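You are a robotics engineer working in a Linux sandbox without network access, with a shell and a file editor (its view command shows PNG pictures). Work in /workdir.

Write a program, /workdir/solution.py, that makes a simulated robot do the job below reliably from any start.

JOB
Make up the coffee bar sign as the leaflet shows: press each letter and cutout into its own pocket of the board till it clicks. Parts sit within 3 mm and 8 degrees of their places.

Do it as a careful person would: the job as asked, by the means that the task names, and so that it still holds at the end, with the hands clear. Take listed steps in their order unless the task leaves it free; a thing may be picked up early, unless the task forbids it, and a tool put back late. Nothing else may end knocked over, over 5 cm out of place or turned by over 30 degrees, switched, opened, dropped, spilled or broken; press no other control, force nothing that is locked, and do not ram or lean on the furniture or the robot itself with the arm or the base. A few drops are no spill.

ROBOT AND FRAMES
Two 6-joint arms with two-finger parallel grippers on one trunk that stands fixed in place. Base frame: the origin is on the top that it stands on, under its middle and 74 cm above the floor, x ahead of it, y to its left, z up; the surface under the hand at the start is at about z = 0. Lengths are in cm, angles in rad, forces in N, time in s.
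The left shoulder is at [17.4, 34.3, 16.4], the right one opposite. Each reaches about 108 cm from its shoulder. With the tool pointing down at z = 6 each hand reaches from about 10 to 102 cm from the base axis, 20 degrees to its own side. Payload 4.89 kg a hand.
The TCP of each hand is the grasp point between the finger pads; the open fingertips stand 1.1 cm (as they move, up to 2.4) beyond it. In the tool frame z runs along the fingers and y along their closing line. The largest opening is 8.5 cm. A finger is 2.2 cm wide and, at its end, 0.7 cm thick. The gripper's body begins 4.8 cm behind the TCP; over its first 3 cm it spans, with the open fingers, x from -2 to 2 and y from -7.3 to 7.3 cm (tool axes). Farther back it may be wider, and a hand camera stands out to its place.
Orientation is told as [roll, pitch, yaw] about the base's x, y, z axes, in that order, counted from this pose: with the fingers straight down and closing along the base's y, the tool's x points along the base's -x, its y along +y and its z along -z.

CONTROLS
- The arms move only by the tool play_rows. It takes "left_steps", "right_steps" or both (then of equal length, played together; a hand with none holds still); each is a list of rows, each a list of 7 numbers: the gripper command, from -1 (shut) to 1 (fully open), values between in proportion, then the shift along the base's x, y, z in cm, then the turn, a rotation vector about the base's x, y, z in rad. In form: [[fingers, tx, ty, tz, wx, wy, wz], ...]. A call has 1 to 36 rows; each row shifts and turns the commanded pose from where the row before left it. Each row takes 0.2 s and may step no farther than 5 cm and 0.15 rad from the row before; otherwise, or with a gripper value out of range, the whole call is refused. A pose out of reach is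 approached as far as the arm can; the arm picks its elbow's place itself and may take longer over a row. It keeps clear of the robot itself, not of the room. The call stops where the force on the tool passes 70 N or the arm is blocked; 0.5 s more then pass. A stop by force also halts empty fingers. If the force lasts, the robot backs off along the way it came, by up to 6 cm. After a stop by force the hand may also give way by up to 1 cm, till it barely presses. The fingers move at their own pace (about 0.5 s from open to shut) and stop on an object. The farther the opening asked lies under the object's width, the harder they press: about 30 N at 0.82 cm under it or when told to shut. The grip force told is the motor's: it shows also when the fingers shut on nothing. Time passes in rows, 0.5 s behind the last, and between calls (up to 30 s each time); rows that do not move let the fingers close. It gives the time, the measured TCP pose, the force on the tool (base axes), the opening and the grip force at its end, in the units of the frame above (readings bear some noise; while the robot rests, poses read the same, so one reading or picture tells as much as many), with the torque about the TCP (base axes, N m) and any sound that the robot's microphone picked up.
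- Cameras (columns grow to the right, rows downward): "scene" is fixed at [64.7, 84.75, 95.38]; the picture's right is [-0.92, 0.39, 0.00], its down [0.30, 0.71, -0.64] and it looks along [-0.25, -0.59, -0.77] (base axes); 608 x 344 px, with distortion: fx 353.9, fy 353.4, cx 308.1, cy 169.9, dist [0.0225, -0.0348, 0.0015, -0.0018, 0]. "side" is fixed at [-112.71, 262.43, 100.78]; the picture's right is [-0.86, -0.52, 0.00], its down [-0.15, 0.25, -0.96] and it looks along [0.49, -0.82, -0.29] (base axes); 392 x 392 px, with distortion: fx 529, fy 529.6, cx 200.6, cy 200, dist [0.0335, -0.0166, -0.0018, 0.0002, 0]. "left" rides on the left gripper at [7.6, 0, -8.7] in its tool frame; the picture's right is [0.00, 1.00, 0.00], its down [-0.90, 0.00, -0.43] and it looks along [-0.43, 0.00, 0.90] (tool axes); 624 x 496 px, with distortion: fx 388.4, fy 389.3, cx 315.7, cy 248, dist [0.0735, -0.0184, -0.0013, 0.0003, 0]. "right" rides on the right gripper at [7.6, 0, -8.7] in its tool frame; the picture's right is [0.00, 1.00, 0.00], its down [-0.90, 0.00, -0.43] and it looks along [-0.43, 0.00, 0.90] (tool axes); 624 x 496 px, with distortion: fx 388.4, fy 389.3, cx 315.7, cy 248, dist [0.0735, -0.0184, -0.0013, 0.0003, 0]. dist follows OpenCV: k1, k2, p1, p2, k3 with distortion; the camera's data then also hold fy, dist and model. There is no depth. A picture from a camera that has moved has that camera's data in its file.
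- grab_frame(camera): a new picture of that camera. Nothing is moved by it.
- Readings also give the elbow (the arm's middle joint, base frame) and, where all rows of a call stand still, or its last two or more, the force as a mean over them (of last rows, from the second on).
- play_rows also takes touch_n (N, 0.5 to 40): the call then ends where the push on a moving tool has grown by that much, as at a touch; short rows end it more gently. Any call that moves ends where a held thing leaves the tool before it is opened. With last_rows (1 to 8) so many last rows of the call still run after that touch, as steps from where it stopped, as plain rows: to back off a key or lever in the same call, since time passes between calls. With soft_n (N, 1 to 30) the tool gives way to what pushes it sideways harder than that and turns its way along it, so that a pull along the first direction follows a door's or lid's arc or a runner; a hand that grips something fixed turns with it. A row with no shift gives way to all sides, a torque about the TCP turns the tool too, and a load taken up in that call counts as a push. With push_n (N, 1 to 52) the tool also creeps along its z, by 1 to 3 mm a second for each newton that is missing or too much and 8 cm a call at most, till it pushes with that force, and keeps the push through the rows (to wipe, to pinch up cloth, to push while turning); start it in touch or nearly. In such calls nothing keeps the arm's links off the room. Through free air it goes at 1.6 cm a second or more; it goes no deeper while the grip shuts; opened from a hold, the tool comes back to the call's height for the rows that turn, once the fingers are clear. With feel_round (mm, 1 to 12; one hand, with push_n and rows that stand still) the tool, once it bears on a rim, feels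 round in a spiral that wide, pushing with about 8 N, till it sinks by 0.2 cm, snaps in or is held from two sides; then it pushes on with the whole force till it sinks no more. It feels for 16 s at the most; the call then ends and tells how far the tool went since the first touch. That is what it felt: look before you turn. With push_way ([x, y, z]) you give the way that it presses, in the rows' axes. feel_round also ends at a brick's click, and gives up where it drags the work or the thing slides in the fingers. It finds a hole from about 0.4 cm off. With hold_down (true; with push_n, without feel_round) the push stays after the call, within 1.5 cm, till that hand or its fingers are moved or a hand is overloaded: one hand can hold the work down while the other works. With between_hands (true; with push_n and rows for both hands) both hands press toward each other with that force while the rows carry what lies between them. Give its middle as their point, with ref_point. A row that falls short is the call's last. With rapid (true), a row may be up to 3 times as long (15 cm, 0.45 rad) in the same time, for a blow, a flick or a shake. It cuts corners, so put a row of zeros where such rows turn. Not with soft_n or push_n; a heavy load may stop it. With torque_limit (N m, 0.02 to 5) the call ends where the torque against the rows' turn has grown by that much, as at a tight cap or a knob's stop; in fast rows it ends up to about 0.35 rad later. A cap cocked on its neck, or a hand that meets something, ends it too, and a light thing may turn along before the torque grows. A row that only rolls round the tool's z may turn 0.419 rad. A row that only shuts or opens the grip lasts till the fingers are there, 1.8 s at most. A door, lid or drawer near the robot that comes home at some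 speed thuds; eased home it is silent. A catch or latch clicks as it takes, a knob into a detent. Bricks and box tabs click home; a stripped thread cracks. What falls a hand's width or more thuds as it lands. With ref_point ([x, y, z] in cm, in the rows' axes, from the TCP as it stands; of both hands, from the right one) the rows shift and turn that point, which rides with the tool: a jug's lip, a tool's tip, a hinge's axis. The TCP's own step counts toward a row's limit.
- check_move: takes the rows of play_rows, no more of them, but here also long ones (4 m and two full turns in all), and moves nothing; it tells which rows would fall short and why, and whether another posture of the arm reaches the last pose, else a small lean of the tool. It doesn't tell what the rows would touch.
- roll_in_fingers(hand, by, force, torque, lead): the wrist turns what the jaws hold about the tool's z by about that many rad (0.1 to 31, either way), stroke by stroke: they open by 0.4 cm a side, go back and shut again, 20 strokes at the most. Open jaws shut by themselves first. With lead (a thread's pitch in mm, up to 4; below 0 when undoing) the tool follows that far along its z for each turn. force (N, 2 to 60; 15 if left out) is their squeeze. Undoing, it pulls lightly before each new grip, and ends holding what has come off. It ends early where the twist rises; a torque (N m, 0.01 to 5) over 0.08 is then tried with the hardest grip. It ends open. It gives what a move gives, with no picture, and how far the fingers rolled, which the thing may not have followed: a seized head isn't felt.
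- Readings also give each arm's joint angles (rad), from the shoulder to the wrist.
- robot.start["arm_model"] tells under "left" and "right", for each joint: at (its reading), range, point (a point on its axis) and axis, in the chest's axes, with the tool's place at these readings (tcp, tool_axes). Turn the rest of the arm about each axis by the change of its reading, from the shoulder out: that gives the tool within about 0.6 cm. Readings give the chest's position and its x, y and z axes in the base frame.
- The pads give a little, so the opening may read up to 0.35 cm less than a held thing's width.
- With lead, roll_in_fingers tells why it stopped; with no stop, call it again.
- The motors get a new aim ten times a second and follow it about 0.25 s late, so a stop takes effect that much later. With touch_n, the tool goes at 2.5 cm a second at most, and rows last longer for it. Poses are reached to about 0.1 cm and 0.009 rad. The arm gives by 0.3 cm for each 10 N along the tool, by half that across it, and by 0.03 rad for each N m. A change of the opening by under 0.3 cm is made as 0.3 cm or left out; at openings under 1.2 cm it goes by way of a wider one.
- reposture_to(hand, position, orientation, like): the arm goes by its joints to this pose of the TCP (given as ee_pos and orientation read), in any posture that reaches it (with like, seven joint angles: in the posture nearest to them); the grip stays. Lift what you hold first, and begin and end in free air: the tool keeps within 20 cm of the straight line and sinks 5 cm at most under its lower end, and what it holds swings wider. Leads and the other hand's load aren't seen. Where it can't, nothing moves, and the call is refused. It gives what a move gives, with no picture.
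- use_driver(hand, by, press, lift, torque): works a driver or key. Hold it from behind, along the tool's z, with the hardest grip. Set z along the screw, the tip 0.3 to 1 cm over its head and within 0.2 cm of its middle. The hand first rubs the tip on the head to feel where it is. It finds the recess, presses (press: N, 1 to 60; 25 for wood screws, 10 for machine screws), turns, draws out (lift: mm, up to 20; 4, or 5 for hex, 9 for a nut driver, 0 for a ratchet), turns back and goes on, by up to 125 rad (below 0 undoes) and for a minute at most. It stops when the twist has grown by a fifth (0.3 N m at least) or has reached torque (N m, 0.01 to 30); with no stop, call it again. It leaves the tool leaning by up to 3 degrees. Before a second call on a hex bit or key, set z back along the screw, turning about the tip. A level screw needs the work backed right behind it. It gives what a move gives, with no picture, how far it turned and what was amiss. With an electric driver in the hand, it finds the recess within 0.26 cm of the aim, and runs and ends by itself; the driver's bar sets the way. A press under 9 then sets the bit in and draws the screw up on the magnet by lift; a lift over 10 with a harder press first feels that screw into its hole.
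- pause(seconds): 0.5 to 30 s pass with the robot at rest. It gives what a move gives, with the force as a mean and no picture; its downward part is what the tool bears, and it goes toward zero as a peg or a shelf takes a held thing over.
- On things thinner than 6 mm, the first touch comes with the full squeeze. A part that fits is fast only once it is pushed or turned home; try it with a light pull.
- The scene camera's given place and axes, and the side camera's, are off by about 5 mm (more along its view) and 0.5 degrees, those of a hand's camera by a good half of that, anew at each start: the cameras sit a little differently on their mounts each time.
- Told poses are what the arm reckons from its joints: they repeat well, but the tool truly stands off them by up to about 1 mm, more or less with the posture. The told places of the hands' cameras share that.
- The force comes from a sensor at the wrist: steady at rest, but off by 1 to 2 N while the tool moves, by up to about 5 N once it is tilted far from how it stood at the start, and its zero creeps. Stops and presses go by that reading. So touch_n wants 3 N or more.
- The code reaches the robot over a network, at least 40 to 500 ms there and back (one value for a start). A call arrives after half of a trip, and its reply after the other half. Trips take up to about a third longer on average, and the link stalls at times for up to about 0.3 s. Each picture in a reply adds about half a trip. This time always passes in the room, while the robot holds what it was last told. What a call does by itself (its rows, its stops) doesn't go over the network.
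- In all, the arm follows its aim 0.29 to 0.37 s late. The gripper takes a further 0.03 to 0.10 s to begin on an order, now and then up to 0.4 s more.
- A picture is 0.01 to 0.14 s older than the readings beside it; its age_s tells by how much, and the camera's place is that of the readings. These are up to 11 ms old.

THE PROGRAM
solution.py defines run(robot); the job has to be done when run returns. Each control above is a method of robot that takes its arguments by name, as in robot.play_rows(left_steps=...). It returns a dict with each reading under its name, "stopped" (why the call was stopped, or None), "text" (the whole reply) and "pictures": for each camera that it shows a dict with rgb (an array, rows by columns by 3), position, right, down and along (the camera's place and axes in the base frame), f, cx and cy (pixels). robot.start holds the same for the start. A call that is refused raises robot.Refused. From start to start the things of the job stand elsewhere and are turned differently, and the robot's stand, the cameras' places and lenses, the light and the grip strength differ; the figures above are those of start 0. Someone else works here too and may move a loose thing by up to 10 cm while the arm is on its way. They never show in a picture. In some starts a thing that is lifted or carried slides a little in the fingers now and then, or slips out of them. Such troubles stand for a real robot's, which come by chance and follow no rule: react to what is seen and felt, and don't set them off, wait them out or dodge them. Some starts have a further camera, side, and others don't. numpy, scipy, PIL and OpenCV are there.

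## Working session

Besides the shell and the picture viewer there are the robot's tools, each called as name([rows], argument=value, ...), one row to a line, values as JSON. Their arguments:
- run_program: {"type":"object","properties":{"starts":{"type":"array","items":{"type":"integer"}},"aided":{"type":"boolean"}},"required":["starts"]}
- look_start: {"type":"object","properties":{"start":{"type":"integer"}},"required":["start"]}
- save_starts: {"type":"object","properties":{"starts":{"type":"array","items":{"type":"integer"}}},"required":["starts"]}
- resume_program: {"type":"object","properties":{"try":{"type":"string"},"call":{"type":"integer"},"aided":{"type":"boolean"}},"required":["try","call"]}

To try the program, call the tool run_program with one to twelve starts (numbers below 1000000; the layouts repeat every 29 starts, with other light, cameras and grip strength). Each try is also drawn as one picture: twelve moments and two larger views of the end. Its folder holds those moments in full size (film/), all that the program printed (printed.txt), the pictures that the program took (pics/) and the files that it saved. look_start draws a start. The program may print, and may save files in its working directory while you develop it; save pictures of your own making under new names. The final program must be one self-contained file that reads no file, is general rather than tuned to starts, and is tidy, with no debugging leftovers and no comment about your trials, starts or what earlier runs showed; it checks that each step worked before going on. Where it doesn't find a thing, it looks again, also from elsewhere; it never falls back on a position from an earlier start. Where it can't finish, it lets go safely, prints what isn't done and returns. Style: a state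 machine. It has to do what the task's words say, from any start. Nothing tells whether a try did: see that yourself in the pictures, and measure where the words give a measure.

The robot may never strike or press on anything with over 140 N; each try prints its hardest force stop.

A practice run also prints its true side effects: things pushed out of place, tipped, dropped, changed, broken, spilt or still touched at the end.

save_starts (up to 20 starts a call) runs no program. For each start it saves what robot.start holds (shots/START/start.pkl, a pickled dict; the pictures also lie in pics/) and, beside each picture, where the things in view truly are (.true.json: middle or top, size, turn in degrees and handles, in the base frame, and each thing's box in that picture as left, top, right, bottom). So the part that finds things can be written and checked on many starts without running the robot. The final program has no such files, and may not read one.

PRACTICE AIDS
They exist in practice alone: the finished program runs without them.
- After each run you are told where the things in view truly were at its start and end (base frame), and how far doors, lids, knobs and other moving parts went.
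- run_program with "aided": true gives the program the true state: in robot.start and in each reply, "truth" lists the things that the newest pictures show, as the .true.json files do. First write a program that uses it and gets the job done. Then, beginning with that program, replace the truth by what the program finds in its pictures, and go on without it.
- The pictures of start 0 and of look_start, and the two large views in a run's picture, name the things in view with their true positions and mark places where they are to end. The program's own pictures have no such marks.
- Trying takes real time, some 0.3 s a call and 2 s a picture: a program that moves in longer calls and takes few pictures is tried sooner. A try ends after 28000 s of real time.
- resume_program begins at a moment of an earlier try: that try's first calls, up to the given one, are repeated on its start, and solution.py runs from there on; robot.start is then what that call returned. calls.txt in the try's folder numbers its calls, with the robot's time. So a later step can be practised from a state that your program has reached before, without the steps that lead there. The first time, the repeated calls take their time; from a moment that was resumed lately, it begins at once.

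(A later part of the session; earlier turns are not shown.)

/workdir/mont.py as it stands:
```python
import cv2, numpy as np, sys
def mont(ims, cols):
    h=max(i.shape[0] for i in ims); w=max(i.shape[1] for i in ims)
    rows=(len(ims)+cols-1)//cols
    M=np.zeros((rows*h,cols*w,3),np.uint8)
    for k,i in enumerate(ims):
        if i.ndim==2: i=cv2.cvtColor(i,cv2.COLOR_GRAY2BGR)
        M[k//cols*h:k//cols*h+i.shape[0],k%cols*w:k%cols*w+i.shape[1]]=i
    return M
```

View /workdir/v/m0.png

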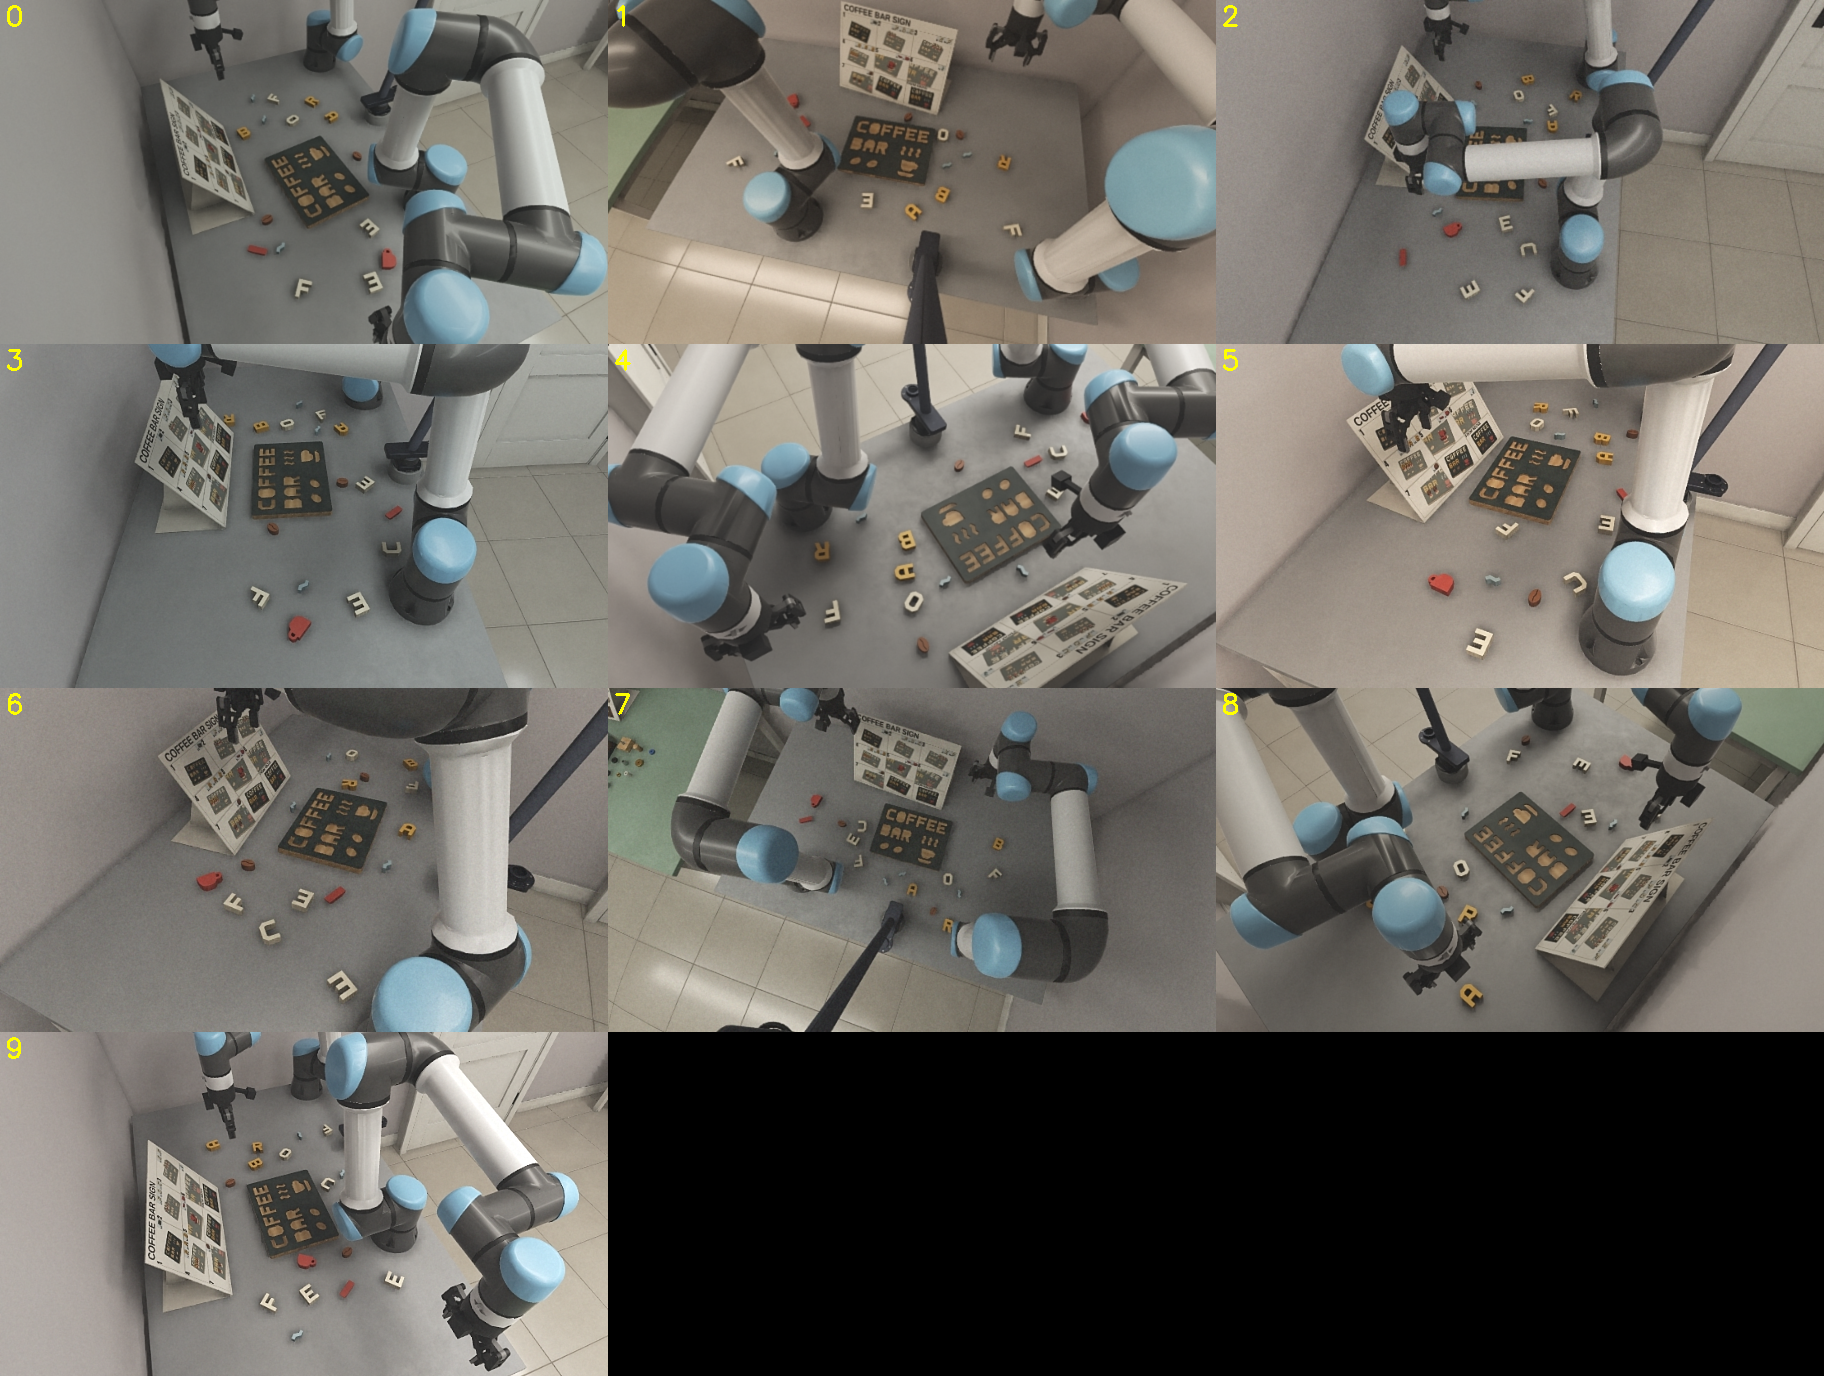

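View /workdir/v/m1.png

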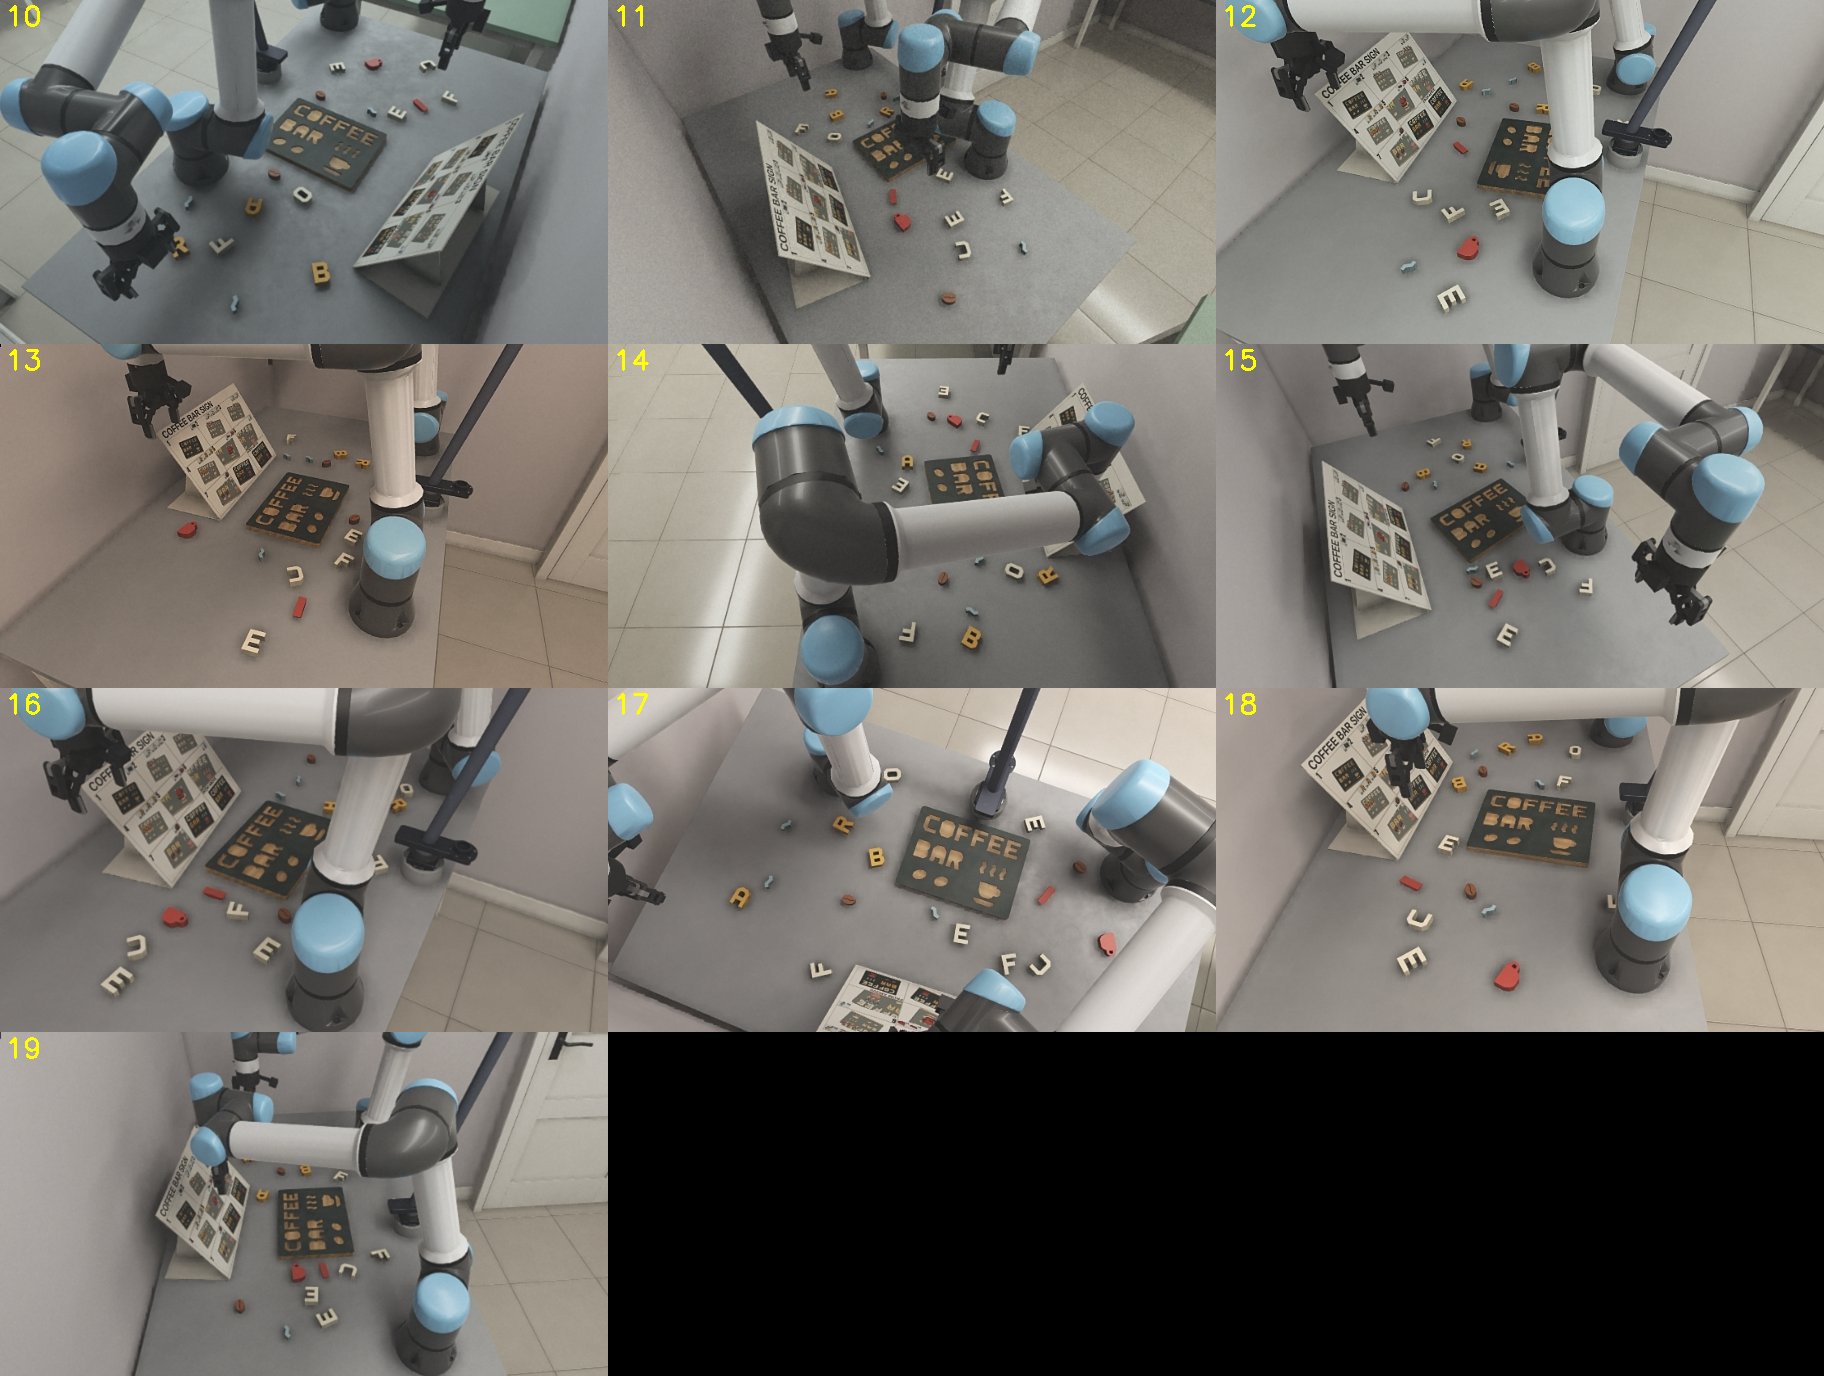

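View /workdir/v/m2.png

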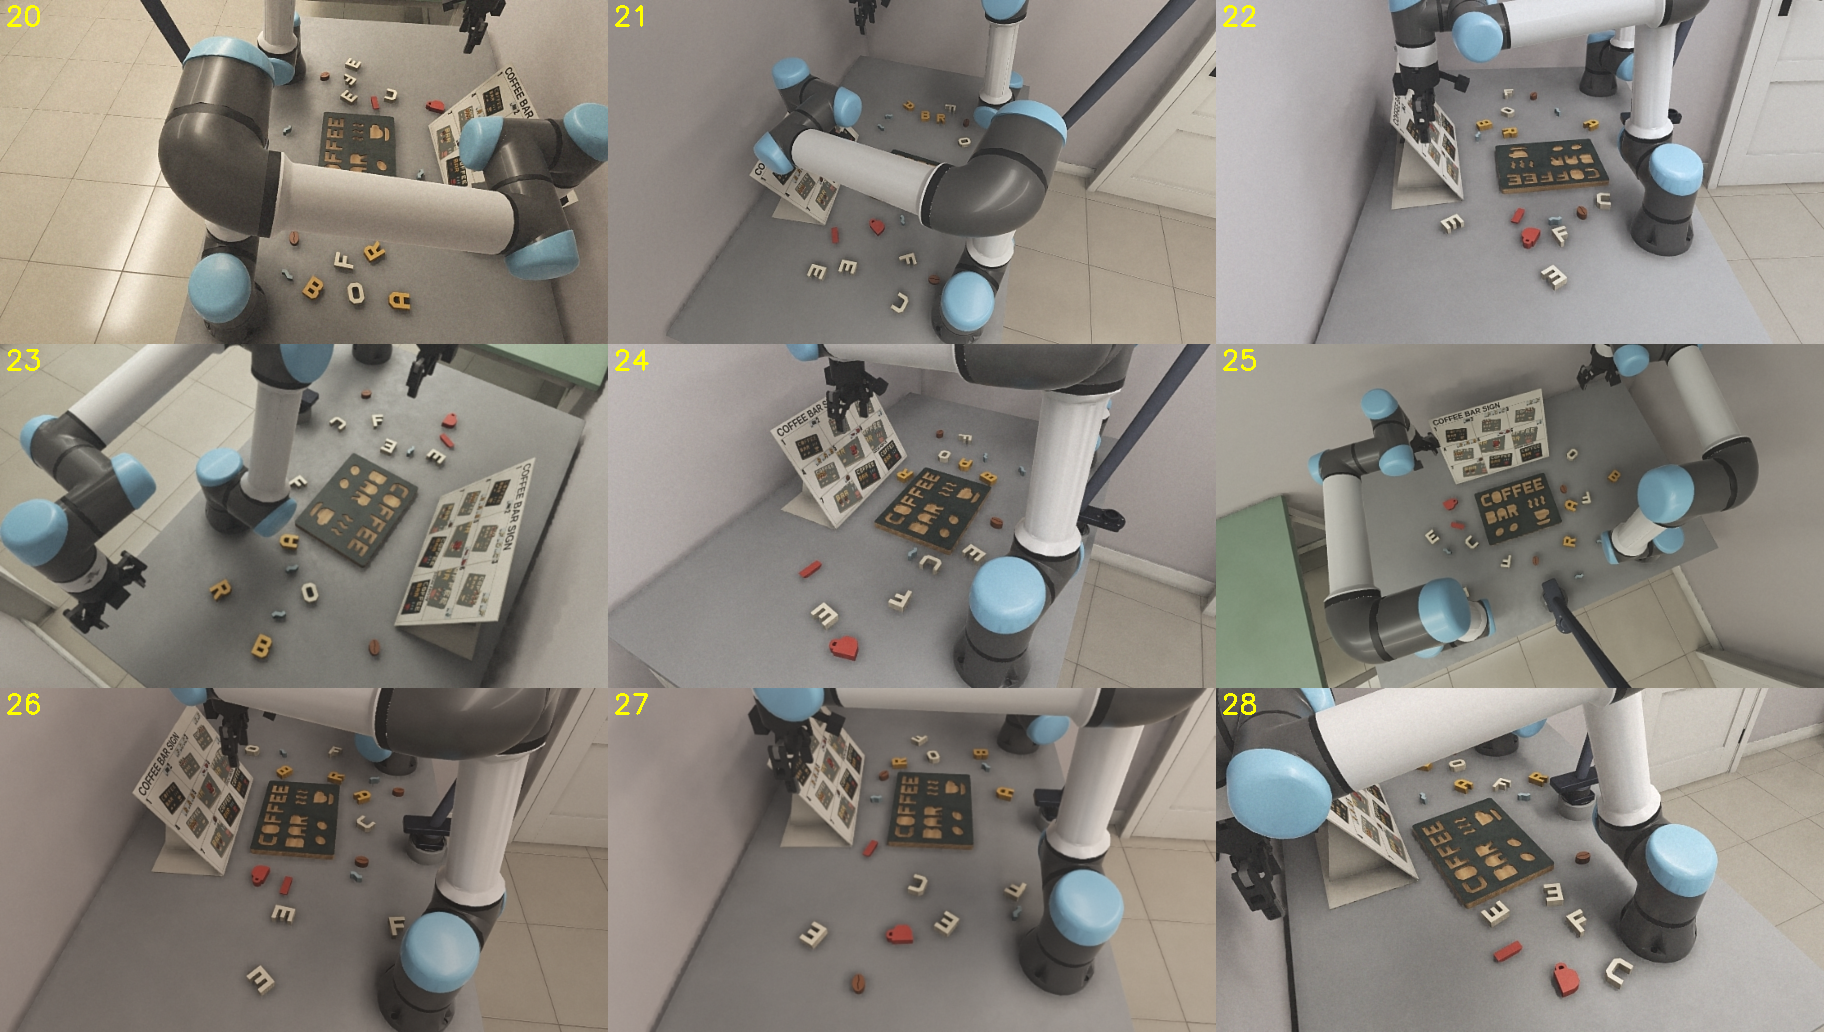

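```bash
cd /workdir; cat > xlib.py <<'E'
import numpy as np, cv2, pickle, time
from scipy.spatial.transform import Rotation as Rot
R0=np.diag([-1.,1,-1])
def rpy(r,p,y): return Rot.from_euler('xyz',[r,p,y]).as_matrix()@R0
class X:
    def __init__(s,robot):
        s.r=robot; s.last=robot.start; s.g={'left':1.,'right':1.}; s.n=0
    def pose(s,h): return np.array(s.last[h+'_ee_pos'],float), rpy(*s.last[h+'_orientation'])
    def rows(s,h,p,R,g=None,step=4.,astep=.13):
        p0,Rc=s.pose(h); d=np.array(p,float)-p0; w=Rot.from_matrix(R@Rc.T).as_rotvec()
        n=int(max(1,np.ceil(np.linalg.norm(d)/step),np.ceil(np.linalg.norm(w)/astep)))
        if g is not None: s.g[h]=g
        return [[s.g[h],*map(float,d/n),*map(float,w/n)]]*n
    def go(s,h,p,R,g=None,step=4.,**k):
        rows=s.rows(h,p,R,g,step)
        while rows:
            s.last=s.r.play_rows(**{h+'_steps':rows[:36]},**k); rows=rows[36:]
        L=s.last
        print('go',h,np.round(p,2),'->',L[h+'_ee_pos'],L[h+'_orientation'],'F',L[h+'_force'],'op',L[h+'_opening'],L[h+'_grasp_force'],'t',L['time_s'],L['stopped'],list(L['pictures']))
        return L
    def snap(s,h,name=None):
        L=s.r.grab_frame(camera=h); s.n+=1
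        pickle.dump({k:v for k,v in L.items()},open(f'{name or "snap"}_{s.n:03d}.pkl','wb'))
        return L
E
cat xlib.py > solution.py; cat >> solution.py <<'E'
def run(robot):
    x=X(robot)
    print(robot.start.keys()); print(robot.start.get('truth'))
    L=x.go('left',[45,50,34],rpy(0,0,0)); print(L['text']); print(L.keys())
    x.go('right',[40,0,33],rpy(0,0,0))
    L=x.snap('right'); print(L['text'],L.keys())
    x.go('right',[42,0,28],rpy(0,-.5,0)); x.snap('right')
    for y in (-11,0,11):
        for p in ([56,y,22],[50,y,12]):
            x.go('right',p,rpy(0,-.65,0)); x.snap('right')
    x.go('right',[40,0,25],rpy(0,0,0)); x.snap('right')
    x.go('right',[40,0,22],rpy(0,.443,0)); x.snap('right')
    for p in ([42,-8,10],[42,0,10],[42,8,10],[34,8,10],[34,0,10],[34,-8,10]):
        x.go('right',p,rpy(0,0,0)); x.snap('right')
    x.go('right',[40,0,25],rpy(0,0,0))
E
```

```text
(no output)
```

run_program(starts=[3], aided=true)

```text
start 3: the program ran to its end; ended at 34 s after 34 calls; force stops 0; side effects: none; picture: runs/003_start3/film.png
truly, at the start (base frame, cm): sign board middle [36.0, 0.0, 0.9], turned -90.0 degrees; cream c letter middle [10.4, 28.9, 1.0], turned -94.0 degrees; cream o letter middle [36.1, -26.3, 1.0], turned 112.0 degrees; cream f letter middle [23.1, -30.5, 1.0], turned -159.0 degrees; cream f letter middle [45.4, 40.4, 1.0], turned 59.0 degrees; cream e letter middle [21.6, 43.8, 1.0], turned 20.0 degrees; cream e letter middle [13.3, 4.9, 1.0], turned -51.0 degrees; yellow b letter middle [45.5, -25.8, 1.0], turned -68.0 degrees; yellow a letter middle [17.0, -22.4, 1.0], turned 28.0 degrees; yellow r letter middle [57.0, -30.5, 1.0], turned 7.0 degrees; cup cutout middle [36.2, 48.5, 1.0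], turned 51.0 degrees; saucer cutout middle [6.9, 16.4, 0.6], turned 35.0 degrees; steam cutout middle [25.6, -22.3, 1.0], turned 157.0 degrees; steam cutout middle [31.2, -38.5, 1.0], turned 139.0 degrees; steam cutout middle [34.2, 38.2, 1.0], turned -47.0 degrees; bean cutout middle [41.5, 19.9, 1.0], turned 101.0 degrees
truly, at the end (base frame, cm): sign board middle [36.0, 0.0, 0.9], turned -90.0 degrees; cream c letter middle [10.4, 28.9, 1.0], turned -94.0 degrees; cream o letter middle [36.1, -26.3, 1.0], turned 112.0 degrees; cream f letter middle [23.1, -30.5, 1.0], turned -159.0 degrees; cream f letter middle [45.4, 40.4, 1.0], turned 59.0 degrees; cream e letter middle [21.6, 43.8, 1.0], turned 20.0 degrees; cream e letter middle [13.3, 4.9, 1.0], turned -51.0 degrees; yellow b letter middle [45.5, -25.8, 1.0], turned -68.0 degrees; yellow a letter middle [17.0, -22.4, 1.0], turned 28.0 degrees; yellow r letter middle [57.0, -30.5, 1.0], turned 7.0 degrees; cup cutout middle [36.2, 48.5, 1.0], turned 51.0 degrees; saucer cutout middle [6.9, 16.4, 0.6], turned 35.0 degrees; steam cutout middle [25.6, -22.3, 1.0], turned 157.0 degrees; steam cutout middle [31.2, -38.5, 1.0], turned 139.0 degrees; steam cutout middle [34.2, 38.2, 1.0], turned -47.0 degrees; bean cutout middle [41.5, 19.9, 1.0], turned 101.0 degrees
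]
chest axes: [[1.0, 0.0001, 0.0], [-0.0001, 1.0, 0.0], [0.0, 0.0, 1.0]]
dict_keys(['stopped', 'text', 'time_s', 'left_ee_pos', 'left_orientation', 'left_force', 'left_ft_torque', 'left_opening', 'left_grasp_force', 'left_joint angles', 'left_elbow', 'right_ee_pos', 'right_orientation', 'right_force', 'right_ft_torque', 'right_opening', 'right_grasp_force', 'right_joint angles', 'right_elbow', "left joints allow a turn about the tool's z of", 'chest position', 'chest axes', 'truth', 'pictures'])
go right [40  0 33] -> [39.89, 0.08, 33.0] [-0.003, -0.002, 0.0] F [-0.3, -0.2, -0.3] op 8.51 0.1 t 5.8 None []
taken dict_keys(['stopped', 'text', 'taken', 'truth', 'pictures'])
go right [42  0 28] -> [42.11, -0.05, 28.02] [0.005, -0.494, -0.002] F [-0.3, 0.0, -0.2] op 8.51 0.2 t 7.7 None []
go right [ 56 -11  22] -> [55.97, -10.97, 22.04] [-0.002, -0.651, 0.0] F [-0.4, 0.4, -0.4] op 8.51 0.0 t 9.7 None []
go right [ 50 -11  12] -> [50.01, -11.06, 12.04] [-0.002, -0.655, 0.0] F [0.0, 0.5, 0.1] op 8.51 0.1 t 11.3 None []
go right [56  0 22] -> [55.99, 0.04, 21.91] [-0.005, -0.651, 0.001] F [-0.6, 0.3, -0.9] op 8.51 0.1 t 13.3 None []
go right [50  0 12] -> [50.03, -0.03, 12.06] [0.009, -0.649, 0.002] F [0.0, 0.7, -0.3] op 8.51 0.0 t 14.9 None []
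go right [56 11 22] -> [55.96, 11.08, 21.98] [-0.007, -0.646, 0.001] F [-0.6, 0.0, -0.5] op 8.51 0.1 t 17.0 None []
go right [50 11 12] -> [49.97, 10.97, 12.0] [0.007, -0.656, -0.005] F [-0.3, 0.8, -0.1] op 8.51 0.1 t 18.6 None []
go right [40  0 25] -> [39.93, 0.03, 25.07] [0.002, -0.002, 0.0] F [0.0, 0.2, -0.4] op 8.51 0.2 t 20.8 None []
go right [40  0 22] -> [40.13, -0.02, 21.94] [-0.002, 0.445, 0.003] F [-0.5, 0.9, 0.2] op 8.51 0.1 t 22.6 None []
go right [42 -8 10] -> [42.0, -8.07, 9.96] [0.004, 0.01, -0.002] F [-0.6, 0.8, 0.4] op 8.51 0.1 t 24.5 None []
go right [42  0 10] -> [41.99, 0.06, 9.96] [-0.005, -0.01, -0.002] F [0.1, 0.0, -0.3] op 8.51 0.0 t 26.2 None []
go right [42  8 10] -> [41.93, 7.94, 10.04] [-0.003, 0.003, 0.004] F [-0.1, -0.2, 0.4] op 8.51 0.1 t 27.6 None []
go right [34  8 10] -> [34.09, 8.04, 10.03] [0.0, 0.0, 0.004] F [0.3, 0.4, -0.1] op 8.51 0.1 t 29.0 None []
go right [34  0 10] -> [33.99, -0.04, 9.97] [0.011, 0.002, -0.005] F [-0.1, 0.5, 0.1] op 8.51 0.0 t 30.6 None []
go right [34 -8 10] -> [33.95, -7.96, 9.97] [-0.003, -0.005, -0.005] F [0.4, 0.6, 0.1] op 8.51 0.1 t 32.0 None []
go right [40  0 25] -> [40.01, 0.01, 25.04] [-0.007, 0.002, 0.004] F [-0.3, 0.1, -0.4] op 8.51 0.1 t 34.1 None []
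```

```bash
cd /workdir; ls runs/003_start3 runs/003_start3/*/ | head -120; head -c 5000 runs/003_start3/printed.txt; cat runs/003_start3/calls.txt | head -5
```

```text
runs/003_start3:
calls.txt
film
film.png
pics
printed.txt
snap_001.pkl
snap_002.pkl
snap_003.pkl
snap_004.pkl
snap_005.pkl
snap_006.pkl
snap_007.pkl
snap_008.pkl
snap_009.pkl
snap_010.pkl
snap_011.pkl
snap_012.pkl
snap_013.pkl
snap_014.pkl
snap_015.pkl
snap_016.pkl
solution.py

runs/003_start3/film/:
00_0s.png
01_6s.png
02_6s.png
03_11s.png
04_17s.png
05_17s.png
06_23s.png
07_23s.png
08_28s.png
09_34s.png
10_34s.png
11_34s.png

runs/003_start3/pics/:
000_left.json
000_left.png
000_right.json
000_right.png
000_scene.json
000_scene.png
000_side.json
000_side.png
004_right.json
004_right.png
006_right.json
006_right.png
008_right.json
008_right.png
011_right.json
011_right.png
013_right.json
013_right.png
015_right.json
015_right.png
018_right.json
018_right.png
020_right.json
020_right.png
022_right.json
022_right.png
025_right.json
025_right.png
027_right.json
027_right.png
029_right.json
029_right.png
031_right.json
031_right.png
034_right.json
034_right.png
036_right.json
036_right.png
038_right.json
038_right.png
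dict_keys(['stopped', 'text', 'time_s', 'left_ee_pos', 'left_orientation', 'left_force', 'left_ft_torque', 'left_opening', 'left_grasp_force', 'left_joint angles', 'left_elbow', 'right_ee_pos', 'right_orientation', 'right_force', 'right_ft_torque', 'right_opening', 'right_grasp_force', 'right_joint angles', 'right_elbow', 'chest position', 'chest axes', 'truth', 'pictures', 'arm_model'])
[{'name': 'sign board', 'centre': [36.0, 0.0, 0.9], 'size': [31.0, 23.0, 1.8], 'yaw': -90.0, 'tilt': 0, 'foot_top_z': [0.0, 1.8]}, {'name': 'cream c letter', 'centre': [10.4, 28.9, 1.0], 'size': [3.6, 4.8, 1.9], 'yaw': -94.0, 'tilt': 0, 'foot_top_z': [0.0, 1.9]}, {'name': 'cream o letter', 'centre': [36.1, -26.3, 1.0], 'size': [3.6, 4.8, 1.9], 'yaw': 112.0, 'tilt': 0, 'foot_top_z': [0.0, 1.9]}, {'name': 'cream f letter', 'centre': [23.1, -30.5, 1.0], 'size': [3.6, 4.8, 1.9], 'yaw': -159.0, 'tilt': 0, 'foot_top_z': [0.0, 1.9]}, {'name': 'cream f letter', 'centre': [45.4, 40.4, 1.0], 'size': [3.6, 4.8, 1.9], 'yaw': 59.0, 'tilt': 0, 'foot_top_z': [0.0, 1.9]}, {'name': 'cream e letter', 'centre': [21.6, 43.8, 1.0], 'size': [3.6, 4.8, 1.9], 'yaw': 20.0, 'tilt': 0, 'foot_top_z': [0.0, 1.9]}, {'name': 'cream e letter', 'centre': [13.3, 4.9, 1.0], 'size': [3.6, 4.8, 1.9], 'yaw': -51.0, 'tilt': 0, 'foot_top_z': [0.0, 1.9]}, {'name': 'yellow b letter', 'centre': [45.5, -25.8, 1.0], 'size': [3.6, 4.8, 1.9], 'yaw': -68.0, 'tilt': 0, 'foot_top_z': [0.0, 1.9]}, {'name': 'yellow a letter', 'centre': [17.0, -22.4, 1.0], 'size': [3.6, 4.8, 1.9], 'yaw': 28.0, 'tilt': 0, 'foot_top_z': [0.0, 1.9]}, {'name': 'yellow r letter', 'centre': [57.0, -30.5, 1.0], 'size': [3.6, 4.8, 1.9], 'yaw': 7.0, 'tilt': 0, 'foot_top_z': [0.0, 1.9]}, {'name': 'cup cutout', 'centre': [36.2, 48.5, 1.0], 'size': [5.8, 3.8, 1.9], 'yaw':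 51.0, 'tilt': 0, 'foot_top_z': [0.0, 1.9]}, {'name': 'saucer cutout', 'centre': [6.9, 16.4, 0.6], 'size': [5.6, 1.2, 1.9], 'yaw': 35.0, 'tilt': 90, 'foot_top_z': [0.0, 1.2]}, {'name': 'steam cutout', 'centre': [25.6, -22.3, 1.0], 'size': [1.6, 3.6, 1.9], 'yaw': 157.0, 'tilt': 0, 'foot_top_z': [0.0, 1.9]}, {'name': 'steam cutout', 'centre': [31.2, -38.5, 1.0], 'size': [1.6, 3.6, 1.9], 'yaw': 139.0, 'tilt': 0, 'foot_top_z': [0.0, 1.9]}, {'name': 'steam cutout', 'centre': [34.2, 38.2, 1.0], 'size': [1.6, 3.6, 1.9], 'yaw': -47.0, 'tilt': 0, 'foot_top_z': [0.0, 1.9]}, {'name': 'bean cutout', 'centre': [41.5, 19.9, 1.0], 'size': [3.4, 2.8, 1.9], 'yaw': 101.0, 'tilt': 0, 'foot_top_z': [0.0, 1.9]}]
go left [45 50 34] -> [44.96, 49.93, 34.08] [-0.004, 0.0, 0.0] F [0.4, -0.4, 0.0] op 8.51 0.0 t 2.8 None []
time_s: 2.8
left_ee_pos: [44.96, 49.93, 34.08]
left_orientation: [-0.004, 0.0, 0.0]
left_force: [0.4, -0.4, 0.0]
left_ft_torque: [0.07, 0.07, 0.0]
left_opening: 8.51
left_grasp_force: 0.0
left_joint angles: [-0.546, -0.279, 0.0, 1.824, 1.543, 1.567, -0.546]
left_elbow: [-3.72, 35.31, 57.21]
right_ee_pos: [48.12, -41.98, 33.16]
right_orientation: [0.0, 0.0, 0.0]
right_force: [0.0, 0.0, -0.1]
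right_ft_torque: [0.0, -0.01, -0.01]
right_opening: 8.51
right_grasp_force: 0.1
right_joint angles: [-0.323, -0.22, 0.0, 1.805, 1.585, 1.571, -0.323]
right_elbow: [-2.61, -38.39, 57.89]
left joints allow a turn about the tool's z of: [2.443, -3.491]
chest position: [0.01, -0.02, 16.39]
chest axes: [[1.0, 0.0001, 0.0], [-0.0001, 1.0, 0.0], [0.0, 0.0, 1.0]]
dict_keys(['stopped', 'text', 'time_s', 'left_ee_pos', 'left_orientation', 'left_force', 'left_ft_torque', 'left_opening', 'left_grasp_force', 'left_joint angles', 'left_elbow', 'right_ee_pos', 'right_orientation', 'right_force', 'right_ft_torque', 'right_opening', 'right_grasp_force', 'right_joint angles', 'right_elbow', "left joints allow a turn about the tool's z of", 'chest position', 'chest axes', 'truth', 'pictures'])
go right [40  0 33] -> [39.89, 0.08, 33.0] [-0.003, -0.002, 0.0] F [-0.3, -0.2, -0.3] op 8.51 0.1 t 5.8 None []
taken dict_keys(['stopped', 'text', 'taken', 'truth', 'pictures'])
go right [42  0 28] -> [42.11, -0.05, 28.02] [0.005, -0.494, -0.002] F [-0.3, 0.0, -0.2] op 8.51 0.2 t 7.7 None []
go right [ 56 -11  22] -> [55.97, -10.97, 22.04] [-0.002, -0.651, 0.0] F [-0.4, 0.4, -0.4] op 8.51 0.0 t 9.7 None []
go right [ 50 -11  12] -> [50.01, -11.06, 12.04] [-0.002, -0.655, 0.0] F [0.0, 0.5, 0.1] op 8.51 0.1 t 11.3 None []
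go right [56  0 22] -> [55.99, 0.04, 21.91] [-0.005, -0.651, 0.001] F [-0.6, 0.3, -0.9] op 8.51 0.1 t 13.3 None []
go right [50  0 12] -> [50.03, -0.03, 12.06] [0.009, -0.649, 0.002] F [0.0, 0.7, -0.3] op 8.51 0.0 t 14.9 None []
go right [56 11 22] -> [55.96, 11.08, 21.98] [-0.007, -0.646, 0.001] F [-0.6, 0.0, -0.5] op 8.51 0.1 t 17.0 None []
go right [50 11 12] -> [49.97, 10.97, 12.0] [0.007, -0.656, -0.005] F [-0.3, 0.8, -0.1] op 8.51 0.1 t 18.6 None []
go right [40  0 25] -> [39.93, 0.03, 25.07] [0.002, -0.002, 0.0] F [0.0, 0.2, -0.4] op 8.51 0.2 t 20.8 None []
go right [40  0 22] -> [40.13, -0.02, 21.94] [-0.002, 0.445, 0.003] F [-0.5, 0.9, 0.2] op 8.51 0.1 t 22.6 No1 2.8 s play_rows
2 5.8 s play_rows
3 6.0 s grab_frame
4 7.7 s play_rows
5 7.8 s grab_frame
```

```bash
cd /workdir; python3 -c "
from mont import *
import glob
fs=sorted(glob.glob('runs/003_start3/pics/0*_right.png'))[1:]
ims=[cv2.rotate(cv2.imread(f),cv2.ROTATE_180) for f in fs]
cv2.imwrite('v/a.png',mont([ims[i] for i in (6,4,2,7,5,3)],3))
cv2.imwrite('v/b.png',cv2.resize(ims[1],None,fx=2.5,fy=2.5,interpolation=cv2.INTER_CUBIC))
cv2.imwrite('v/c.png',mont(ims[8:]+[ims[0]],3))
"
```

```text
(no output)
```

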